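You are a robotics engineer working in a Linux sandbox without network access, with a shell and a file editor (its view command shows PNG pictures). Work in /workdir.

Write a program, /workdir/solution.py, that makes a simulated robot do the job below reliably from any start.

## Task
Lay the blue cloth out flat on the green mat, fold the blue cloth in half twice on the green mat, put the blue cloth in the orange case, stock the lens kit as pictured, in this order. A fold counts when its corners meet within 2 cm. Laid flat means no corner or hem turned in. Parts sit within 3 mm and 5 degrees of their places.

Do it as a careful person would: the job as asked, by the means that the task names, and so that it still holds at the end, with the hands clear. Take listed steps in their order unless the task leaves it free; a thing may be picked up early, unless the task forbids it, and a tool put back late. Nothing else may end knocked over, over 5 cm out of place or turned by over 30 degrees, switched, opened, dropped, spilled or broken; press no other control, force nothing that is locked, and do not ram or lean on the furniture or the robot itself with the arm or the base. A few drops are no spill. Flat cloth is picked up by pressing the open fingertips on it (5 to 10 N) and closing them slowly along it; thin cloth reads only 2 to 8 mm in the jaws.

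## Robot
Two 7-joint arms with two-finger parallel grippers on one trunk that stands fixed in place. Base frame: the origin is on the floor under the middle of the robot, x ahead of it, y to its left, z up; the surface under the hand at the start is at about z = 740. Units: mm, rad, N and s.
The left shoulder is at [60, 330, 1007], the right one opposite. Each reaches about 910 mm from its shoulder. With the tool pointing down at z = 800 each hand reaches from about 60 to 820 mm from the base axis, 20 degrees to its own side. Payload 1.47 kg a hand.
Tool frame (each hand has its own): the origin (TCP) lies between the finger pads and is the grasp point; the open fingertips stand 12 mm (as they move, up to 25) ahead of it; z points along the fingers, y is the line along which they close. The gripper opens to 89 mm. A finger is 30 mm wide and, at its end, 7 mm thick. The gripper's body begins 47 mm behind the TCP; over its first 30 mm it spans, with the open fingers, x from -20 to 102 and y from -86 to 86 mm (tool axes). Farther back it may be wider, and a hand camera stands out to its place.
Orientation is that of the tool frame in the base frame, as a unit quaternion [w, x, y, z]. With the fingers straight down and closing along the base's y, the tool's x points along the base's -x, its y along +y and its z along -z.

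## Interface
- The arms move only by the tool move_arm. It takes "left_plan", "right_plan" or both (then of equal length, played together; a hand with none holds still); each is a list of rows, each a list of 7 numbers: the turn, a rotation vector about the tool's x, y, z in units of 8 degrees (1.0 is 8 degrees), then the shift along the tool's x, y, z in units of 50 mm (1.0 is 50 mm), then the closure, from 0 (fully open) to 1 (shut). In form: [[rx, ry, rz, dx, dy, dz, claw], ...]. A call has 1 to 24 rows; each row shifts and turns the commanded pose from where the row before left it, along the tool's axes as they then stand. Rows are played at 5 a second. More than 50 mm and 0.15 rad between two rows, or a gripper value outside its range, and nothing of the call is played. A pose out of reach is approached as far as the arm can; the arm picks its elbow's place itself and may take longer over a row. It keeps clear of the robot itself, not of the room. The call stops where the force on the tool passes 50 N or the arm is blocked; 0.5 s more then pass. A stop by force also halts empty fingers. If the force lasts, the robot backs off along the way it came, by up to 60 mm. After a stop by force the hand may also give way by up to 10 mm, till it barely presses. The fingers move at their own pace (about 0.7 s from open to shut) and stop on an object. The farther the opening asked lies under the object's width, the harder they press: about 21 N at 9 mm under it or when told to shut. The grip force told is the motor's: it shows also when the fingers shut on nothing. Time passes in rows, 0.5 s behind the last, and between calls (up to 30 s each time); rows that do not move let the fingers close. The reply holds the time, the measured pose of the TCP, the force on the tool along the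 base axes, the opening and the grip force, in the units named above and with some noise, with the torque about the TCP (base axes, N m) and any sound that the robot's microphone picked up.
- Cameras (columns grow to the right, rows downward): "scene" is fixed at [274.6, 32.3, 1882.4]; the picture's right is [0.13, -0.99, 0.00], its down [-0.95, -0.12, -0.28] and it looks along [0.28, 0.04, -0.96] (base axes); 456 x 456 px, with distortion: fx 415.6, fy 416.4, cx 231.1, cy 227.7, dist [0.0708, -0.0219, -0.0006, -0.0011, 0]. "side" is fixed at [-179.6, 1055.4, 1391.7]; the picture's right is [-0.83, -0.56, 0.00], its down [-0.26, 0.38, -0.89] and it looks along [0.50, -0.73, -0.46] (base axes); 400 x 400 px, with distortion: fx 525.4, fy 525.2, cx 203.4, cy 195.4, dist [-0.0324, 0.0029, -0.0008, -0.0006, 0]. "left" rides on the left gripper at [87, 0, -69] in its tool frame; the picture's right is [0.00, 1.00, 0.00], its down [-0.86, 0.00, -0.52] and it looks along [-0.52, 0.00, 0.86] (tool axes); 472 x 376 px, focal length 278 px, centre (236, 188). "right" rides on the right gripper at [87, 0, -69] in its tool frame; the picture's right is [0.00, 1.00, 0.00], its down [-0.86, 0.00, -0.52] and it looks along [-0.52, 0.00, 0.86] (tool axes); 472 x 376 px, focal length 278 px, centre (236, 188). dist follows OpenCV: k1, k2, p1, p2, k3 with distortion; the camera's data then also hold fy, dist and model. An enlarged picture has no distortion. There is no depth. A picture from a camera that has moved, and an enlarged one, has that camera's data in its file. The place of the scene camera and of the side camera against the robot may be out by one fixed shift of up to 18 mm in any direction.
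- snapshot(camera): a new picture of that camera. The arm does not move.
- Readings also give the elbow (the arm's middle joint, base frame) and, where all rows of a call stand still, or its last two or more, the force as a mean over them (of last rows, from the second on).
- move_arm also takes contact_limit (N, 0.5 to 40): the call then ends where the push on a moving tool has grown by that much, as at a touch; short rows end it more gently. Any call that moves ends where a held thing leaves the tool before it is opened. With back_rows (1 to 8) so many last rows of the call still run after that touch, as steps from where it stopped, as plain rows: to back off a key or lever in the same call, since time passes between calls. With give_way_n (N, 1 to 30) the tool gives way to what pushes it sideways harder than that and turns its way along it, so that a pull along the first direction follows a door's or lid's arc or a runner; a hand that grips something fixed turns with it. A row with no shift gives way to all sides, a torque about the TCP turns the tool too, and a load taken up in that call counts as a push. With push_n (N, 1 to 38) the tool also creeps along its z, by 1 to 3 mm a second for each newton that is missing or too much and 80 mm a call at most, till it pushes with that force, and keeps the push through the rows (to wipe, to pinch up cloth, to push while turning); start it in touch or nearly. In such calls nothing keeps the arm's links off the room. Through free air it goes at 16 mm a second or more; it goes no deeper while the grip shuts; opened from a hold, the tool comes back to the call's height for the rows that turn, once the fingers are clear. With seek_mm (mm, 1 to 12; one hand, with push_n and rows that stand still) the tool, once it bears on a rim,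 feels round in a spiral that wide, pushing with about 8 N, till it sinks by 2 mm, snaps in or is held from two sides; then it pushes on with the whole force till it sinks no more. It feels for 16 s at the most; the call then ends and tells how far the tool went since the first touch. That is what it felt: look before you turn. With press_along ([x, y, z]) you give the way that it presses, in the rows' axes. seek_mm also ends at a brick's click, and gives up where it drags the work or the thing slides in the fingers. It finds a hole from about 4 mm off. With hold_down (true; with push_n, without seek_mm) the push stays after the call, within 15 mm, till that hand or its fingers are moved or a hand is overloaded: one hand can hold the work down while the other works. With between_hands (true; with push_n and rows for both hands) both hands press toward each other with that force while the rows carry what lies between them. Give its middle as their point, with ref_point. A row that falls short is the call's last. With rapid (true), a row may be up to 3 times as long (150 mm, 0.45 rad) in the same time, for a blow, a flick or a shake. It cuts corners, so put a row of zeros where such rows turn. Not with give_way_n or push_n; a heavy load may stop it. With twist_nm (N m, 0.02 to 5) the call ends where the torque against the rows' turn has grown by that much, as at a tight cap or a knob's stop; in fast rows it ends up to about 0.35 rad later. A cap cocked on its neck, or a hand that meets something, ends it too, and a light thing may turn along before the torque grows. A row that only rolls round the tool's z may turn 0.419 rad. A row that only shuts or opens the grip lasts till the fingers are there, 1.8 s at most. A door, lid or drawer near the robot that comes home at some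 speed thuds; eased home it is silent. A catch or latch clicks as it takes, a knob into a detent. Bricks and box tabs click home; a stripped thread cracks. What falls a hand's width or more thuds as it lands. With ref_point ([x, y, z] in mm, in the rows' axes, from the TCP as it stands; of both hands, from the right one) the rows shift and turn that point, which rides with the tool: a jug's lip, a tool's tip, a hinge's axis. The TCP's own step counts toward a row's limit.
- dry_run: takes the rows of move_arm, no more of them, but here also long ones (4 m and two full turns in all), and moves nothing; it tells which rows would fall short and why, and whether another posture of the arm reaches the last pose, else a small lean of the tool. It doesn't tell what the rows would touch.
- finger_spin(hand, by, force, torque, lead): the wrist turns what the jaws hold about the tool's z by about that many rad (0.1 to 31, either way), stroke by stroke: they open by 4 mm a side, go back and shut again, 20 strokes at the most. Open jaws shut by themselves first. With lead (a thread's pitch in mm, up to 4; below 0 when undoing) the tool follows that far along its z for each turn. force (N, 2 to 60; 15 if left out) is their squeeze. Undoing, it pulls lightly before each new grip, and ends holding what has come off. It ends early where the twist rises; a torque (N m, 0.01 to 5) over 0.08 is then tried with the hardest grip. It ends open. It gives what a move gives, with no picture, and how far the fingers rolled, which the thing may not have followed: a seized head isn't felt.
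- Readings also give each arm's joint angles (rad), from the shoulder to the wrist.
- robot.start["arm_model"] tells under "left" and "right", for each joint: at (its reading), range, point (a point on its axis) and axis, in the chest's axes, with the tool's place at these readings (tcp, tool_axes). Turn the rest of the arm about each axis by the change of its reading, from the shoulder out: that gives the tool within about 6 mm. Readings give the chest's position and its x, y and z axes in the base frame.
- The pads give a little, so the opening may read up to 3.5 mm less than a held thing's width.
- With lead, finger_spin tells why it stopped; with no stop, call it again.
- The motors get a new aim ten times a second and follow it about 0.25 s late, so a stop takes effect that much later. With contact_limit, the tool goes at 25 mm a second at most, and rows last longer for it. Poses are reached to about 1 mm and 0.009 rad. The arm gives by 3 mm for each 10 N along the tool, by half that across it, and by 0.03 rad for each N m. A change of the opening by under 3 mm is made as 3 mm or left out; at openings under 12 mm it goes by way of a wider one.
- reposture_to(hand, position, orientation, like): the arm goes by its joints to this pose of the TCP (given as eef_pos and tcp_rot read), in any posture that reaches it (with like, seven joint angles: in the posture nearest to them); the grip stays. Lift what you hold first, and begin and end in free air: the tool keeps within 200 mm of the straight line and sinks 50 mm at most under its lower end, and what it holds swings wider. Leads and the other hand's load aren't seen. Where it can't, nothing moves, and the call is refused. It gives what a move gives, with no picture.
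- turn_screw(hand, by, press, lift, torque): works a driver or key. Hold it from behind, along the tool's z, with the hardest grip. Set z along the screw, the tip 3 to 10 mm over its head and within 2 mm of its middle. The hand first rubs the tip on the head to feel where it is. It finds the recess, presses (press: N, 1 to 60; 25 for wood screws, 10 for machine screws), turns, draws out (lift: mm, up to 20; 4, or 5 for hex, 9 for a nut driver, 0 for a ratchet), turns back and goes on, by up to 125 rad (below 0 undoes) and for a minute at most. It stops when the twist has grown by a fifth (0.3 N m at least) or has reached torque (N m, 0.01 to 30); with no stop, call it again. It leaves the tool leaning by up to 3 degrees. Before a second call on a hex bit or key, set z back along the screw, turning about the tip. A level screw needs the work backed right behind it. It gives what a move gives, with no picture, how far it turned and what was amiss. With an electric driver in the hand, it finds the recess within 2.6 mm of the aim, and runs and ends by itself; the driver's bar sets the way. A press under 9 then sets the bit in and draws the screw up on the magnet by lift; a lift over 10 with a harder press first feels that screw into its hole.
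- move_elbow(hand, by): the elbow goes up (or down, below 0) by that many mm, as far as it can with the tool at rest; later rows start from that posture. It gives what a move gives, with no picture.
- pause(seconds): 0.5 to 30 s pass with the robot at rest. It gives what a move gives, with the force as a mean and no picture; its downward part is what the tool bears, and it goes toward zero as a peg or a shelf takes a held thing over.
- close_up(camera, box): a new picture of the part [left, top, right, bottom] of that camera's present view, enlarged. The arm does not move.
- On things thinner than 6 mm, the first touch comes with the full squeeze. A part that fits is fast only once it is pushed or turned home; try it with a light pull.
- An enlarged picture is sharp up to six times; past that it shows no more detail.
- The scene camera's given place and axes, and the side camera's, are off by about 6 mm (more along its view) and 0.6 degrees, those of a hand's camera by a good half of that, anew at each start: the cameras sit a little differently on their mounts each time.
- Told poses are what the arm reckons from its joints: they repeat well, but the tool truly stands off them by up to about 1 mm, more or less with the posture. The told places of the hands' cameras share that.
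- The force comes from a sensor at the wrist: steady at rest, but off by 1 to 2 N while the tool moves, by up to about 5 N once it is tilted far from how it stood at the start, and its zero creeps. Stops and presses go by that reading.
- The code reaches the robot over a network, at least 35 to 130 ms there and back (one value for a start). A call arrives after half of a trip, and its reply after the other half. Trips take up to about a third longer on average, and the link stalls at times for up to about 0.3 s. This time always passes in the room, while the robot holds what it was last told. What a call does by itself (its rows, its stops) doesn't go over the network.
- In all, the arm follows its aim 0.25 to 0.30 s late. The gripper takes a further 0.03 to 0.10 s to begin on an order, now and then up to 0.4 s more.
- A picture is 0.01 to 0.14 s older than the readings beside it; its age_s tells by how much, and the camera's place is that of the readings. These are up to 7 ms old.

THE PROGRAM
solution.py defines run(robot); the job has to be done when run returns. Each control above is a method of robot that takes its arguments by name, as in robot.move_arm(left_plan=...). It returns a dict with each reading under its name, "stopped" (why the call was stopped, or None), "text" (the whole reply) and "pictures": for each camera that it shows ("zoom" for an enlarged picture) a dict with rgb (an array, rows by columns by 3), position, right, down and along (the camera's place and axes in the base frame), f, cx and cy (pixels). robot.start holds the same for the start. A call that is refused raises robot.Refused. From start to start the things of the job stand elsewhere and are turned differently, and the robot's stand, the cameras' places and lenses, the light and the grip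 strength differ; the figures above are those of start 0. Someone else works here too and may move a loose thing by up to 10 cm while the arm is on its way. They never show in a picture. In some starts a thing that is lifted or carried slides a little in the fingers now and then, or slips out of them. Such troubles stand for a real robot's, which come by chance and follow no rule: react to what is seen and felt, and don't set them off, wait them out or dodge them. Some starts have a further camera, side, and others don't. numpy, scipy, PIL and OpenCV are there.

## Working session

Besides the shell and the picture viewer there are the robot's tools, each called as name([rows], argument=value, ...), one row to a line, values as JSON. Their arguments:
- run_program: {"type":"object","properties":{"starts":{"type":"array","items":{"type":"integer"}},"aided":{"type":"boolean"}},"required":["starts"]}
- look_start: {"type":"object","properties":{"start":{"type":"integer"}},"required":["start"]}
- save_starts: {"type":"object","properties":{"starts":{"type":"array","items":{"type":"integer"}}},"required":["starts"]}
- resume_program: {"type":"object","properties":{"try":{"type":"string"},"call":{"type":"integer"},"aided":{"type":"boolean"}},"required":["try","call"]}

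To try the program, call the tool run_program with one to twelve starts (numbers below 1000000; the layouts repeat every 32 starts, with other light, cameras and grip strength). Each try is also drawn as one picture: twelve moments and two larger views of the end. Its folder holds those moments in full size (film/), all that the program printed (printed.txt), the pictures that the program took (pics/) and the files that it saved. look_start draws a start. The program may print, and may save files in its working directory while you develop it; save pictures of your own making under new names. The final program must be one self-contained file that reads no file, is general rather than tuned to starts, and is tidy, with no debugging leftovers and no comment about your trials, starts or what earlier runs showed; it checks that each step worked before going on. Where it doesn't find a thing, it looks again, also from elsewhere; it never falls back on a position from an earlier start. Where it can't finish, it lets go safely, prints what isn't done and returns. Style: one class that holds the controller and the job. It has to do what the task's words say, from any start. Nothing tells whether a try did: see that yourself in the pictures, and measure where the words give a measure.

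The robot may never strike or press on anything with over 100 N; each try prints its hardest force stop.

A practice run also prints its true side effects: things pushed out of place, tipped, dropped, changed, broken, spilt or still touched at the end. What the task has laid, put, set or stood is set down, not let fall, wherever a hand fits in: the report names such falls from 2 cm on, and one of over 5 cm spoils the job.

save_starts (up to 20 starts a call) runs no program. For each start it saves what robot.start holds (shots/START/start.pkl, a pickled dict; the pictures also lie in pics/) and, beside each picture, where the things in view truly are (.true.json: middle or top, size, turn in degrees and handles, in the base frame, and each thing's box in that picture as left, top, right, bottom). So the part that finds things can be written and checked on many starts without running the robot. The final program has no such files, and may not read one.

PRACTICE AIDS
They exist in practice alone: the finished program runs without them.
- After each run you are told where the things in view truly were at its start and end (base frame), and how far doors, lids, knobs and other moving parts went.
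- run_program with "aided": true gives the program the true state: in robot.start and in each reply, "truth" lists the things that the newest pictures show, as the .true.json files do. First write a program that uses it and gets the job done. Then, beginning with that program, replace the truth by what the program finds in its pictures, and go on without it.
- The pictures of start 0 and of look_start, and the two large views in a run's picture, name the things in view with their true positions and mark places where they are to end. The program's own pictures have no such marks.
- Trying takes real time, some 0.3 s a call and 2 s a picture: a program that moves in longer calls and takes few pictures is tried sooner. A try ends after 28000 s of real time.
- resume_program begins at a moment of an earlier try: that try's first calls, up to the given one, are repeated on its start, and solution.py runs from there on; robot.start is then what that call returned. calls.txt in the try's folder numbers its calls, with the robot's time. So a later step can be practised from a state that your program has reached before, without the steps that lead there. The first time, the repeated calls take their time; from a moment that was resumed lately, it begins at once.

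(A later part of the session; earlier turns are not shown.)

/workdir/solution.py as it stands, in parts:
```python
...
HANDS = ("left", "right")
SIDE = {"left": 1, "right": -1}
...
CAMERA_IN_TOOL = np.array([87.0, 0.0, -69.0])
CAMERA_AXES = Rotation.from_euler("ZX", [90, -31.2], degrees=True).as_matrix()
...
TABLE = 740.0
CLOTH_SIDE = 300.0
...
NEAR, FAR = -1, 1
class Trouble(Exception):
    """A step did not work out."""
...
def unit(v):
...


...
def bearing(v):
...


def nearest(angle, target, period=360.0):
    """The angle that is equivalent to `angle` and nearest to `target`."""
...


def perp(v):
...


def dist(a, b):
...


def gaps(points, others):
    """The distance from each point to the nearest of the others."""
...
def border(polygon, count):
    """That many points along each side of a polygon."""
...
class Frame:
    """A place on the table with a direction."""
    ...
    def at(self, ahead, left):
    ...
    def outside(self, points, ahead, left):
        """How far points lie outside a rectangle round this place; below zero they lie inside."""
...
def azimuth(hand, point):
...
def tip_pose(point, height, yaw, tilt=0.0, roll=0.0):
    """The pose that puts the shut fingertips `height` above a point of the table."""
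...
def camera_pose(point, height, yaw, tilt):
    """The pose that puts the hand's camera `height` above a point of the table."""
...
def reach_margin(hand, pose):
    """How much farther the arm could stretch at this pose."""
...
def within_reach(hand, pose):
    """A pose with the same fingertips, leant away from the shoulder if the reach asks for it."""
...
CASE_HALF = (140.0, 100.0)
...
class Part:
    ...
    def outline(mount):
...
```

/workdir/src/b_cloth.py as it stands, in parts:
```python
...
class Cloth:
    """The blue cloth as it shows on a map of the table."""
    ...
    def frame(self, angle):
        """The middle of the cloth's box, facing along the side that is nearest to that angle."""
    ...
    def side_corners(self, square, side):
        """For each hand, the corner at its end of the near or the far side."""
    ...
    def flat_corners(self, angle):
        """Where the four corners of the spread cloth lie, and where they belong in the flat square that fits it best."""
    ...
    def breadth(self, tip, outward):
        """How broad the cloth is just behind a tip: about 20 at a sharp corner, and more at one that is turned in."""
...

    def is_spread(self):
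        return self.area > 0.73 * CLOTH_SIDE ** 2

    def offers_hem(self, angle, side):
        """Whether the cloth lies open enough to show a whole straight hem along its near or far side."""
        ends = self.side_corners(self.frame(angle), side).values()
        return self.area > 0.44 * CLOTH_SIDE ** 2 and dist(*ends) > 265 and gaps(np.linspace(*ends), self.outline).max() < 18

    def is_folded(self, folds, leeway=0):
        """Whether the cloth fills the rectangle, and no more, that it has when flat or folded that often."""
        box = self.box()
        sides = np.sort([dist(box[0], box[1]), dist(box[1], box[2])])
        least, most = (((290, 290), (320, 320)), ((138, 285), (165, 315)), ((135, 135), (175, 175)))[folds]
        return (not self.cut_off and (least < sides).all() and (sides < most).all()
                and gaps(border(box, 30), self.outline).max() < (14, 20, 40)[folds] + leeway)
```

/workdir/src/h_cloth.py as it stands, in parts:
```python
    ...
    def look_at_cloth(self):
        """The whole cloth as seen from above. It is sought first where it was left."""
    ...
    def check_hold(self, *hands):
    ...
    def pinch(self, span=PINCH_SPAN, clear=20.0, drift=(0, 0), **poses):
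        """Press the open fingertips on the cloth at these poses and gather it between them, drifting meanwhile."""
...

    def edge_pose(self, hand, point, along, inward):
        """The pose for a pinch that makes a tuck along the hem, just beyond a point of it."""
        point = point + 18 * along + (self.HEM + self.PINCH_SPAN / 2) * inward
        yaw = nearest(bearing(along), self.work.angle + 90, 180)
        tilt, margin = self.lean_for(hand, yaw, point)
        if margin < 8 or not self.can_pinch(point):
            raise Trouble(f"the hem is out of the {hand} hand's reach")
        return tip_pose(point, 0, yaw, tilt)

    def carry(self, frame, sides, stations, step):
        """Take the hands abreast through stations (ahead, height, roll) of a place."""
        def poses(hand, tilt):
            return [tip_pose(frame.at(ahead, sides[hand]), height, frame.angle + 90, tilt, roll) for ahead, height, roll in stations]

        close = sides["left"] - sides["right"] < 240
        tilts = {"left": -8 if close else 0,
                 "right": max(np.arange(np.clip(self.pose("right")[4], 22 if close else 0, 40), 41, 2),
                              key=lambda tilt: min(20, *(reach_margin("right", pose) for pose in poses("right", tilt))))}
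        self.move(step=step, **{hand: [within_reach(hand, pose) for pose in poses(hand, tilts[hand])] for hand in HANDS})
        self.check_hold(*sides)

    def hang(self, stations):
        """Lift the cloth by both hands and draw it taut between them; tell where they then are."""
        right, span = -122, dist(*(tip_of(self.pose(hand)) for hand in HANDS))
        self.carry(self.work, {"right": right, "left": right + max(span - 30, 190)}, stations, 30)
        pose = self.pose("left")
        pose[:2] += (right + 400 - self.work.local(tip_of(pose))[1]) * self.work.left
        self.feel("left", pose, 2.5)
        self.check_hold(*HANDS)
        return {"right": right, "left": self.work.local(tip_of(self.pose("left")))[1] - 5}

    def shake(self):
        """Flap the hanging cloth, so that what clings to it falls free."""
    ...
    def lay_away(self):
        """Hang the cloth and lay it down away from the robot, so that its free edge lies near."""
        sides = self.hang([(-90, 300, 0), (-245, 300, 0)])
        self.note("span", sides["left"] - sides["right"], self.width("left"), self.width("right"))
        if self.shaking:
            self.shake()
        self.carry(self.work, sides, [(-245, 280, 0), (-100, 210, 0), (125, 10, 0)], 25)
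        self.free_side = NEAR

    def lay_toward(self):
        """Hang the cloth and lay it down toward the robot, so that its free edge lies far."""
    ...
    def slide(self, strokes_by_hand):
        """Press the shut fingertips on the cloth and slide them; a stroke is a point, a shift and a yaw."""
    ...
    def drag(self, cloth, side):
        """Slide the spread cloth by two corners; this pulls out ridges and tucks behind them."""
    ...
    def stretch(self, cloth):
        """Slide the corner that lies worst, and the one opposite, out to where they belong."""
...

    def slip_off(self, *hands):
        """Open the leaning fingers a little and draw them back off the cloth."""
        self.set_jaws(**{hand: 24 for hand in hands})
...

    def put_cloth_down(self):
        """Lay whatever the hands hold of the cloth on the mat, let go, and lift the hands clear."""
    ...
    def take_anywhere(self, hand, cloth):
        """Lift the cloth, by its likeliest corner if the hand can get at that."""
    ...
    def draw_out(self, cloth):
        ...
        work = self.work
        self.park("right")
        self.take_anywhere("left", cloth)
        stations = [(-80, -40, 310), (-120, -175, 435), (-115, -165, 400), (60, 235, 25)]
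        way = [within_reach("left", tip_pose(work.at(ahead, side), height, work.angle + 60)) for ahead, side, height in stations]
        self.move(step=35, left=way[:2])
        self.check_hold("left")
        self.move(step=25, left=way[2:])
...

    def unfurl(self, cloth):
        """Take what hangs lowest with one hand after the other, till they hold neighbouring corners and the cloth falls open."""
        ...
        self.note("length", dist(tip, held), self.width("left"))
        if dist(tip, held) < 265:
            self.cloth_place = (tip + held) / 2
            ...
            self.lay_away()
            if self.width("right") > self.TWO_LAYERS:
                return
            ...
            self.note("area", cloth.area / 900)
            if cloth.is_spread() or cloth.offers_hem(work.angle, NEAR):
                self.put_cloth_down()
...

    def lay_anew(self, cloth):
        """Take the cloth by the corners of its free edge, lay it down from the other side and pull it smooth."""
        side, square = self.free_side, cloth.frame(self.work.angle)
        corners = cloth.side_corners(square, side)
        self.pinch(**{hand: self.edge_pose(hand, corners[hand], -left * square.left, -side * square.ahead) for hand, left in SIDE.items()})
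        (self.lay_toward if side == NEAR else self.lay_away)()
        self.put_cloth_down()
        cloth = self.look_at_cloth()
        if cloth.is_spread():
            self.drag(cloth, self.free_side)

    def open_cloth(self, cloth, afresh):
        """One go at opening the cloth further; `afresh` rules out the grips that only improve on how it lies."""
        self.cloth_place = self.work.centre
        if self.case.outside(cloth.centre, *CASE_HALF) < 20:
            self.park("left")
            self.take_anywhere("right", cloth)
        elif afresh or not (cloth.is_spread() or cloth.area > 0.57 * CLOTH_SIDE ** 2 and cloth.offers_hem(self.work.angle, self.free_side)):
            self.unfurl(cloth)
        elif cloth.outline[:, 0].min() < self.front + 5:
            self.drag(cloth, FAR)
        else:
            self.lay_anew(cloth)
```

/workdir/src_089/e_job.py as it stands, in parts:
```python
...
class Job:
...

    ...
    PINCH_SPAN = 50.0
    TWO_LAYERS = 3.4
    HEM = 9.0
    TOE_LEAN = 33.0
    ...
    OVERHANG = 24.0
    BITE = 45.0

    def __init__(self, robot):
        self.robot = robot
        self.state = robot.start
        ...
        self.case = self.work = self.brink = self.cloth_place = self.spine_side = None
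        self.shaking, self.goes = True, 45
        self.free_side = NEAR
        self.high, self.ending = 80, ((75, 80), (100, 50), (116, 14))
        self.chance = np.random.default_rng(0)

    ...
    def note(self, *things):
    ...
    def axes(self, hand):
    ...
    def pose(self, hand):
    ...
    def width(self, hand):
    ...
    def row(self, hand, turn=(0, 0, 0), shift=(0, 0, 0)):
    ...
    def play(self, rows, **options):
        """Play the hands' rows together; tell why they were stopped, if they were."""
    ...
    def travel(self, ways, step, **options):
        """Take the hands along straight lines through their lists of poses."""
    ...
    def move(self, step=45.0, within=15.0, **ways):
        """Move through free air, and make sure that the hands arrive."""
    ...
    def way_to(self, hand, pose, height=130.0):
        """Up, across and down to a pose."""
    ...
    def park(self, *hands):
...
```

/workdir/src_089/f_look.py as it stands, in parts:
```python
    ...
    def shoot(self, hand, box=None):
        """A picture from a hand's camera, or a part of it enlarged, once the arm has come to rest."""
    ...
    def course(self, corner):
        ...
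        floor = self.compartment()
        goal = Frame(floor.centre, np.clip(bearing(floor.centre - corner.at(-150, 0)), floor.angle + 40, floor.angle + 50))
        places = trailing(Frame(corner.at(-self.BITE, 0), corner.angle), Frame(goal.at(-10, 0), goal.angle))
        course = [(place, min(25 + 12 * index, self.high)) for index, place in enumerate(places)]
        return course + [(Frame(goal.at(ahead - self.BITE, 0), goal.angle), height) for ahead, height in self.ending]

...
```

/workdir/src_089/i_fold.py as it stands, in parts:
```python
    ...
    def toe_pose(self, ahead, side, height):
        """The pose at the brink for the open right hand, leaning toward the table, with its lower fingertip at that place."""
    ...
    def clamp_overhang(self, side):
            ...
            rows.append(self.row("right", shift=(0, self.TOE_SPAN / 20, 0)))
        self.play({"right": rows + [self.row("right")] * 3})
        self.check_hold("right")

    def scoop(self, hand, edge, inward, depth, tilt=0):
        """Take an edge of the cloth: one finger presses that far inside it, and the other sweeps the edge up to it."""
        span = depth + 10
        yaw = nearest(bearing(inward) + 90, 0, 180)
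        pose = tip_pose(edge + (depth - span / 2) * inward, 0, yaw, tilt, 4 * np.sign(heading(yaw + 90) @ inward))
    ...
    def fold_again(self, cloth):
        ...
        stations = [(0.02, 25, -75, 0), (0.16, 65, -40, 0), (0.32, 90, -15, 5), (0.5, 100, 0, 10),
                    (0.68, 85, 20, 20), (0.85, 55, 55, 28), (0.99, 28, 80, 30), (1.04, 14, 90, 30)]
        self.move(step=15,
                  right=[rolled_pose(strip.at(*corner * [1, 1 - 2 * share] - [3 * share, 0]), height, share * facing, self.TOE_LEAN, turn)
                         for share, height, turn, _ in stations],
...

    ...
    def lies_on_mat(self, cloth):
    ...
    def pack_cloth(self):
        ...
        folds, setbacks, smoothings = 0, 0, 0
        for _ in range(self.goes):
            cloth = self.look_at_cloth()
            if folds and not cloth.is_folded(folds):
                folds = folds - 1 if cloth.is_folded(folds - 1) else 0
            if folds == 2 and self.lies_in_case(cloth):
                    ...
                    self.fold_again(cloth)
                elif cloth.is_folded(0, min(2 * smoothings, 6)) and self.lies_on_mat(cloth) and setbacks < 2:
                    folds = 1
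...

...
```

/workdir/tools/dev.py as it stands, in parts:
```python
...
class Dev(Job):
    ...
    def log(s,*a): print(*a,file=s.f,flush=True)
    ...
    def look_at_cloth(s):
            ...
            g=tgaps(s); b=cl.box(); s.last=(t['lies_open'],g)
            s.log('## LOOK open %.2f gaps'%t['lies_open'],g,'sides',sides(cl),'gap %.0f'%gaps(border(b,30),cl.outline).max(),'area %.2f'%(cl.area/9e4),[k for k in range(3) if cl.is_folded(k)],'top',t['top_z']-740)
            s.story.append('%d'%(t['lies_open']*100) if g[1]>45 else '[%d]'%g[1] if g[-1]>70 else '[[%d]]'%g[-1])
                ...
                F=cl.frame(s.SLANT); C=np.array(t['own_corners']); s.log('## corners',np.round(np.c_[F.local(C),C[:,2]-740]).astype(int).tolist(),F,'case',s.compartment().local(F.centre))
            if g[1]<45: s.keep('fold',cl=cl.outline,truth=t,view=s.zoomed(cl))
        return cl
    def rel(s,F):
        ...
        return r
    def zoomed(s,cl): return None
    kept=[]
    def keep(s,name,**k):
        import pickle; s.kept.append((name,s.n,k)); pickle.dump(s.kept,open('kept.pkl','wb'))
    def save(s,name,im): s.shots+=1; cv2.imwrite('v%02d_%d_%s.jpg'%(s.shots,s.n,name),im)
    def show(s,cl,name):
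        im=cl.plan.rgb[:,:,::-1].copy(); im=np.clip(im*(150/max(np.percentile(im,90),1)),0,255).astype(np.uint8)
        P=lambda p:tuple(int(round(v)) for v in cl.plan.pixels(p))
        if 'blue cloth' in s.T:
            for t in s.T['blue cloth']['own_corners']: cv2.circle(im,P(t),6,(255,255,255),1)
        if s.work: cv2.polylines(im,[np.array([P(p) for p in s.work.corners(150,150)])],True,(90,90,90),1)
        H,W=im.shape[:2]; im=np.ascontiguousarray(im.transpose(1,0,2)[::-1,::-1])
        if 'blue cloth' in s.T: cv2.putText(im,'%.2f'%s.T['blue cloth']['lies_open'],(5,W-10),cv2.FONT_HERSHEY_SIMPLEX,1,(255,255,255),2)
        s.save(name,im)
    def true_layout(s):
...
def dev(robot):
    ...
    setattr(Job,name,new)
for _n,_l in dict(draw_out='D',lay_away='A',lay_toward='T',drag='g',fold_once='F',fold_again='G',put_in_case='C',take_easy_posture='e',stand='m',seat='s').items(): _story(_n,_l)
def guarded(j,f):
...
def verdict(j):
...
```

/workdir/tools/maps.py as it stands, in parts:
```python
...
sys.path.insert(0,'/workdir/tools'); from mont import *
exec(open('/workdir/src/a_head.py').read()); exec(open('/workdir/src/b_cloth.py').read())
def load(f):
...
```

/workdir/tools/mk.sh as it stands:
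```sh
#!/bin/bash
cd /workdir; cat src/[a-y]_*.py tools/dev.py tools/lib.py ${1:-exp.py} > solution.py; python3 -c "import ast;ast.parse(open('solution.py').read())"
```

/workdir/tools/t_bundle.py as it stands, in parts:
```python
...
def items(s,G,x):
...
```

View /workdir/view/a.png

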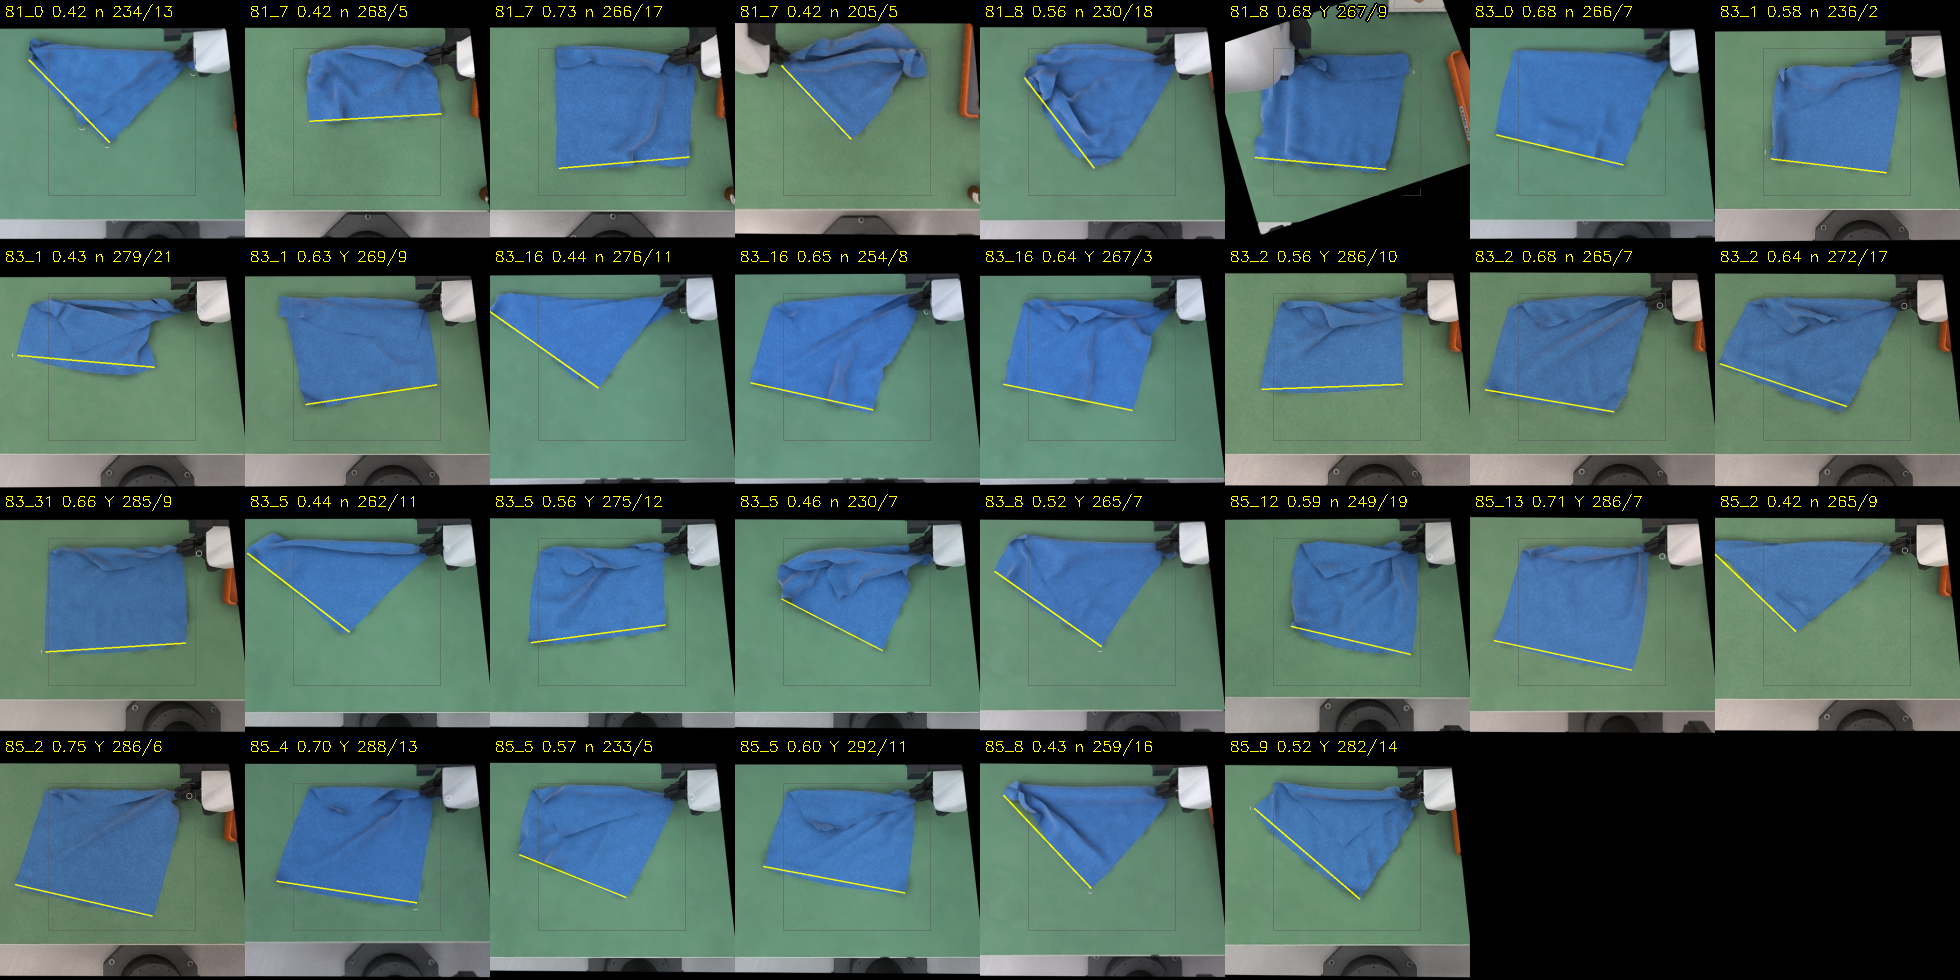

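```bash
cd /workdir; cp -r src src_092; python3 - <<'E'
import re
def sub(f,a,b,n=1):
    s=open(f).read(); assert s.count(a)>=1,(f,a); open(f,'w').write(s.replace(a,b) if n==0 else s.replace(a,b,n))
f='src/b_cloth.py'
s=open(f).read(); i=s.index('    def is_spread(self)')
s=s[:i]+'''    def is_spread(self):
        return self.area > 0.73 * CLOTH_SIDE ** 2

    def free_hem(self, angle, side):
        """For each hand its end of a whole straight hem along the near or far side; None if none shows there."""
        hems = []
        for turn in (0, -18, 18, -35, 35):
            ends = self.side_corners(Frame(self.centre, angle + turn), side)
            length, slant = dist(*ends.values()), abs(nearest(bearing(ends["left"] - ends["right"]) - 90 - angle, 0))
            if length > 228 and slant < 43 and gaps(np.linspace(*ends.values()), self.outline).max() < 20:
                hems.append((length - slant, ends))
        return max(hems, key=lambda hem: hem[0])[1] if hems and self.area > CLOTH_SIDE ** 2 / 2 else None

    def is_flat(self, leeway):
        """Whether the cloth fills its whole square, with no corner or hem turned in."""
        tips, square = self.flat_corners(0)
        return (not self.cut_off and np.linalg.norm(tips - square, axis=1).max() < 6 + leeway
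                and gaps(border(square, 30), self.outline).max() < 5.5 + leeway)

    def is_folded(self, folds):
        """Whether the cloth fills the rectangle, and no more, that it has when folded once or twice."""
        box = self.box()
        sides = np.sort([dist(box[0], box[1]), dist(box[1], box[2])])
        least, most, gap = {1: ((138, 285), (160, 312), 20), 2: ((135, 135), (170, 170), 40)}[folds]
        return not self.cut_off and (least < sides).all() and (sides < most).all() and gaps(border(box, 30), self.outline).max() < gap
'''
open(f,'w').write(s)
f='src/e_job.py'
sub(f,'''        self.shaking, self.goes = True, 45
        self.free_side = NEAR
        self.high, self.ending = 80, ((75, 80), (100, 50), (116, 14))
''','''        self.free_side = NEAR
        self.stretches = 0
''')
sub(f,'''    TWO_LAYERS = 3.4
''','''    BUNCHED = 3.4
    BOTH_HEMS = 1.95
''')
sub(f,'''    BITE = 45.0
''','''    BITE = 45.0
    CLOSE = 240.0
    LEAN_APART = {"left": -8.0, "right": 22.0}
''')
f='src/f_look.py'
sub(f,'''        goal = Frame(floor.centre, np.clip(''','''        goal = Frame(floor.at(0, 8), np.clip(''')
sub(f,'min(25 + 12 * index, self.high)','min(25 + 12 * index, 80)')
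sub(f,'for ahead, height in self.ending]','for ahead, height in ((75, 80), (100, 50), (116, 14))]')
f='src/h_cloth.py'
sub(f,'''    def edge_pose(self, hand, point, along, inward):''','''    def edge_pose(self, hand, point, along, inward, least_tilt):''')
sub(f,'''        return tip_pose(point, 0, yaw, tilt)

    def carry''','''        return tip_pose(point, 0, yaw, max(tilt, least_tilt, key=abs))

    def carry''')
sub(f,'''        close = sides["left"] - sides["right"] < 240
        tilts = {"left": -8 if close else 0,
                 "right": max(np.arange(np.clip(self.pose("right")[4], 22 if close else 0, 40), 41, 2),
                              key=lambda tilt: min(20, *(reach_margin("right", pose) for pose in poses("right", tilt))))}
''','''        tilts = self.least_tilts(sides["left"] - sides["right"])
        tilts["right"] = max(np.arange(np.clip(self.pose("right")[4], tilts["right"], 40), 41, 2),
                             key=lambda tilt: min(20, *(reach_margin("right", pose) for pose in poses("right", tilt))))
''')
sub(f,'''    def edge_pose(''','''    def least_tilts(self, span):
        """How much the hands have to lean apart with their fingertips that far from each other."""
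        return {hand: tilt * (span < self.CLOSE) for hand, tilt in self.LEAN_APART.items()}

    def edge_pose(''')
sub(f,'max(span - 30, 190)','max(span - 30, 175)')
sub(f,'''        if self.shaking:
            self.shake()
''','''        self.shake()
''')
sub(f,'''    def slip_off(self''','''    def smooth(self, cloth):
        """Stretch the spread cloth. A corner that is turned in is first unrolled by drawing it toward the middle."""
        tips, square = cloth.flat_corners(self.work.angle)
        for tip, corner in zip(tips, square):
            outward = unit(corner - square.mean(0))
            if cloth.breadth(tip, outward) > 33 and dist(tip, corner) > 10:
                hand, other = HANDS if outward @ self.work.left > 0 else HANDS[::-1]
                self.note("untuck", cloth.breadth(tip, outward))
                self.park(other)
                self.slide({hand: (corner - 95 * outward, -60 * outward, nearest(bearing(outward) + 90, azimuth(hand, tip), 180))})
                return self.stretch(self.look_at_cloth())
        self.stretch(cloth)

    def slip_off(self''')
sub(f,'''        stations = [(-80, -40, 310), (-120, -175, 435), (-115, -165, 400), (60, 235, 25)]
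        way = [within_reach("left", tip_pose(work.at(ahead, side), height, work.angle + 60)) for ahead, side, height in stations]
''','''        stations = [(-80, -40, 310, 0), (-120, -175, 435, 0), (-115, -165, 400, 0), (60, 235, 25, -10)]
        way = [within_reach("left", tip_pose(work.at(ahead, side), height, work.angle + 60, tilt))
               for ahead, side, height, tilt in stations]
''')
sub(f,'if dist(tip, held) < 265:','if dist(tip, held) < 228:')
sub(f,'self.TWO_LAYERS','self.BUNCHED')
sub(f,'cloth.is_spread() or cloth.offers_hem(work.angle, NEAR)','cloth.is_spread() or cloth.free_hem(work.angle, NEAR)')
s=open(f).read(); i=s.index('    def lay_anew(self')
s=s[:i]+'''    def lay_anew(self, cloth):
        """Take the cloth by the corners of its free edge, lay it down from the other side and pull it smooth."""
        side = self.free_side
        corners = cloth.free_hem(self.work.angle, side) or cloth.side_corners(cloth.frame(self.work.angle), side)
        along, tilts = unit(corners["left"] - corners["right"]), self.least_tilts(dist(*corners.values()) - 36)
        self.pinch(**{hand: self.edge_pose(hand, corners[hand], -left * along, side * perp(along), tilts[hand])
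                      for hand, left in SIDE.items()})
        (self.lay_toward if side == NEAR else self.lay_away)()
        self.put_cloth_down()
        cloth = self.look_at_cloth()
        if cloth.is_spread():
            self.drag(cloth, self.free_side)

    def open_cloth(self, cloth, afresh):
        """One go at opening the cloth further; `afresh` rules out the grips that only improve on how it lies."""
        work, stretches = self.work, self.stretches
        self.cloth_place, self.stretches = work.centre, 0
        if self.case.outside(cloth.centre, *CASE_HALF) < 20:
            self.park("left")
            self.take_anywhere("right", cloth)
        elif afresh or not (cloth.is_spread() or cloth.free_hem(work.angle, self.free_side)):
            self.unfurl(cloth)
        elif cloth.is_spread() and cloth.outline[:, 0].min() < self.front + 5:
            self.drag(cloth, FAR)
        elif cloth.area > 0.8 * CLOTH_SIDE ** 2 and stretches < 4 and dist(cloth.centre, work.centre) < 90 and self.lies_on_mat(cloth):
            self.stretches = stretches + 1
            self.smooth(cloth)
        else:
            self.lay_anew(cloth)
'''
open(f,'w').write(s)
f='src/i_fold.py'
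sub(f,'''        self.play({"right": rows + [self.row("right")] * 3})
        self.check_hold("right")
''','''        self.play({"right": rows + [self.row("right")] * 3})
        self.note("clamp", 10 * self.width("right"))
        if self.width("right") < self.BOTH_HEMS:
            self.opening["right"] = self.TOE_SPAN
            self.move(step=10, right=[self.toe_pose(1, side, 3), self.toe_pose(-45, side, -8)])
            raise Trouble("the fingers did not get both corners")
''')
sub(f,'(1.04, 14, 90, 30)','(1.02, 14, 90, 30)')
sub(f,'[3 * share, 0]','[1.5 * share, 0]')
sub(f,'range(self.goes)','range(45)')
sub(f,'folds = folds - 1 if cloth.is_folded(folds - 1) else 0','folds = int(folds == 2 and cloth.is_folded(1))')
sub(f,'cloth.is_folded(0, min(2 * smoothings, 6))','cloth.is_flat(min(smoothings, 5))')
f='tools/dev.py'
sub(f,"[k for k in range(3) if cl.is_folded(k)]","[k for k in (1,2) if cl.is_folded(k)]")
sub(f,"drag='g',","drag='g',stretch='x',")
sub(f,"            if g[1]<45: s.keep('fold',cl=cl.outline,truth=t,view=s.zoomed(cl))\n","""            if g[1]<45: s.keep('fold',cl=cl.outline,truth=dict(t),pics=s.zoomed(cl) if g[-1]<70 else None)\n""")
sub(f,"    def zoomed(s,cl): return None\n","""    def zoomed(s,cl):
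        if not getattr(s,'zooms',0): return None
        out=[]; c=np.array(s.T['blue cloth']['own_corners']).mean(0); mid=cl.box().mean(0); hand='left' if mid[1]>max(s.case.centre[1]+110,-150) else 'right'
        def grab(box): p=s.shoot(hand,box); out.append(dict({k:p[k] for k in ('rgb','position','right','down','along','f','cx','cy')},cam=s.cameras[hand]))
        def box(point,h,half):
            lens=s.robot.start['pictures'][hand]; half=np.array(half); size=np.array(lens['rgb'].shape[1::-1])
            ray=(([*point,TABLE+h]-s.pose(hand)[:3])@s.axes(hand)-CAMERA_IN_TOOL)@CAMERA_AXES; m=np.clip(size/2+lens['f']*ray[:2]/ray[2],half,size-half); return [*(m-half),*(m+half)]
        try:
            o=unit(c[:2]-mid); s.opening[hand]=89; yaw=nearest(bearing(-o),azimuth(hand,c))
            s.travel({hand:s.way_to(hand,camera_pose(mid+30*o,260,yaw,24))},45); grab(box(mid,6,(130,104))); grab(box(c[:2]-15*o,6,(50,40)))
            s.travel({hand:s.way_to(hand,camera_pose(c[:2]+60*o,190,yaw,35))},45); grab(box(c[:2]-15*o,6,(60,48)))
        except Exception as e: s.log('## zoom',repr(e))
        return out
""")
E
cat > exp.py <<'E'
def run(robot):
    j=dev(robot); j.zooms=1; j.limit=900
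    def f(): j.run(); verdict(j)
    guarded(j,f)
E
cp exp.py tools/exp_full.py; tools/mk.sh; grep -n "offers_hem\|self.goes\|shaking" solution.py; python3 - <<'E'
exec(open('/workdir/tools/maps.py').read())
for d in sorted(glob.glob('runs/09[012]_*'))+sorted(glob.glob('runs/085_start2')):
    for f in sorted(glob.glob(d+'/v*look*.jpg')):
        cl=Cloth(load(f)); print(f[5:],'%.2f'%(cl.area/9e4),[k for k in range(6) if cl.is_flat(k)][:1],cl.free_hem(0,NEAR) is not None)
E
```

```text
090_start8/v01_6_look_at_clot.jpg 0.95 [] True
090_start8/v03_18_look_at_clot.jpg 0.97 [3] True
090_start8/v05_31_look_at_clot.jpg 0.97 [0] True
090_start8/v06_40_look_at_clot.jpg 0.98 [0] True
091_start4/v01_6_look_at_clot.jpg 0.94 [] True
091_start4/v03_18_look_at_clot.jpg 0.92 [] True
091_start4/v05_30_look_at_clot.jpg 0.91 [] True
091_start4/v06_39_look_at_clot.jpg 0.90 [] True
092_start4/v01_6_look_at_clot.jpg 0.94 [] True
092_start4/v02_13_look_at_clot.jpg 0.82 [] True
092_start4/v04_25_look_at_clot.jpg 0.97 [0] True
092_start4/v06_37_look_at_clot.jpg 0.97 [0] True
092_start4/v07_46_look_at_clot.jpg 0.97 [0] True
085_start2/v02_70_look_at_clot.jpg 0.24 [] False
085_start2/v06_112_look_at_clot.jpg 0.76 [] True
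085_start2/v07_126_look_at_clot.jpg 0.82 [] True
085_start2/v08_129_look_at_clot.jpg 0.82 [] True
085_start2/v09_138_look_at_clot.jpg 0.94 [] True
085_start2/v10_153_look_at_clot.jpg 0.82 [] True
085_start2/v11_162_look_at_clot.jpg 0.95 [4] True
085_start2/v12_171_look_at_clot.jpg 0.95 [1] True
085_start2/v15_191_look_at_clot.jpg 0.49 [] False
085_start2/v17_212_look_at_clot.jpg 0.24 [] False
085_start2/v19_228_look_at_clot.jpg 0.24 [] False
```

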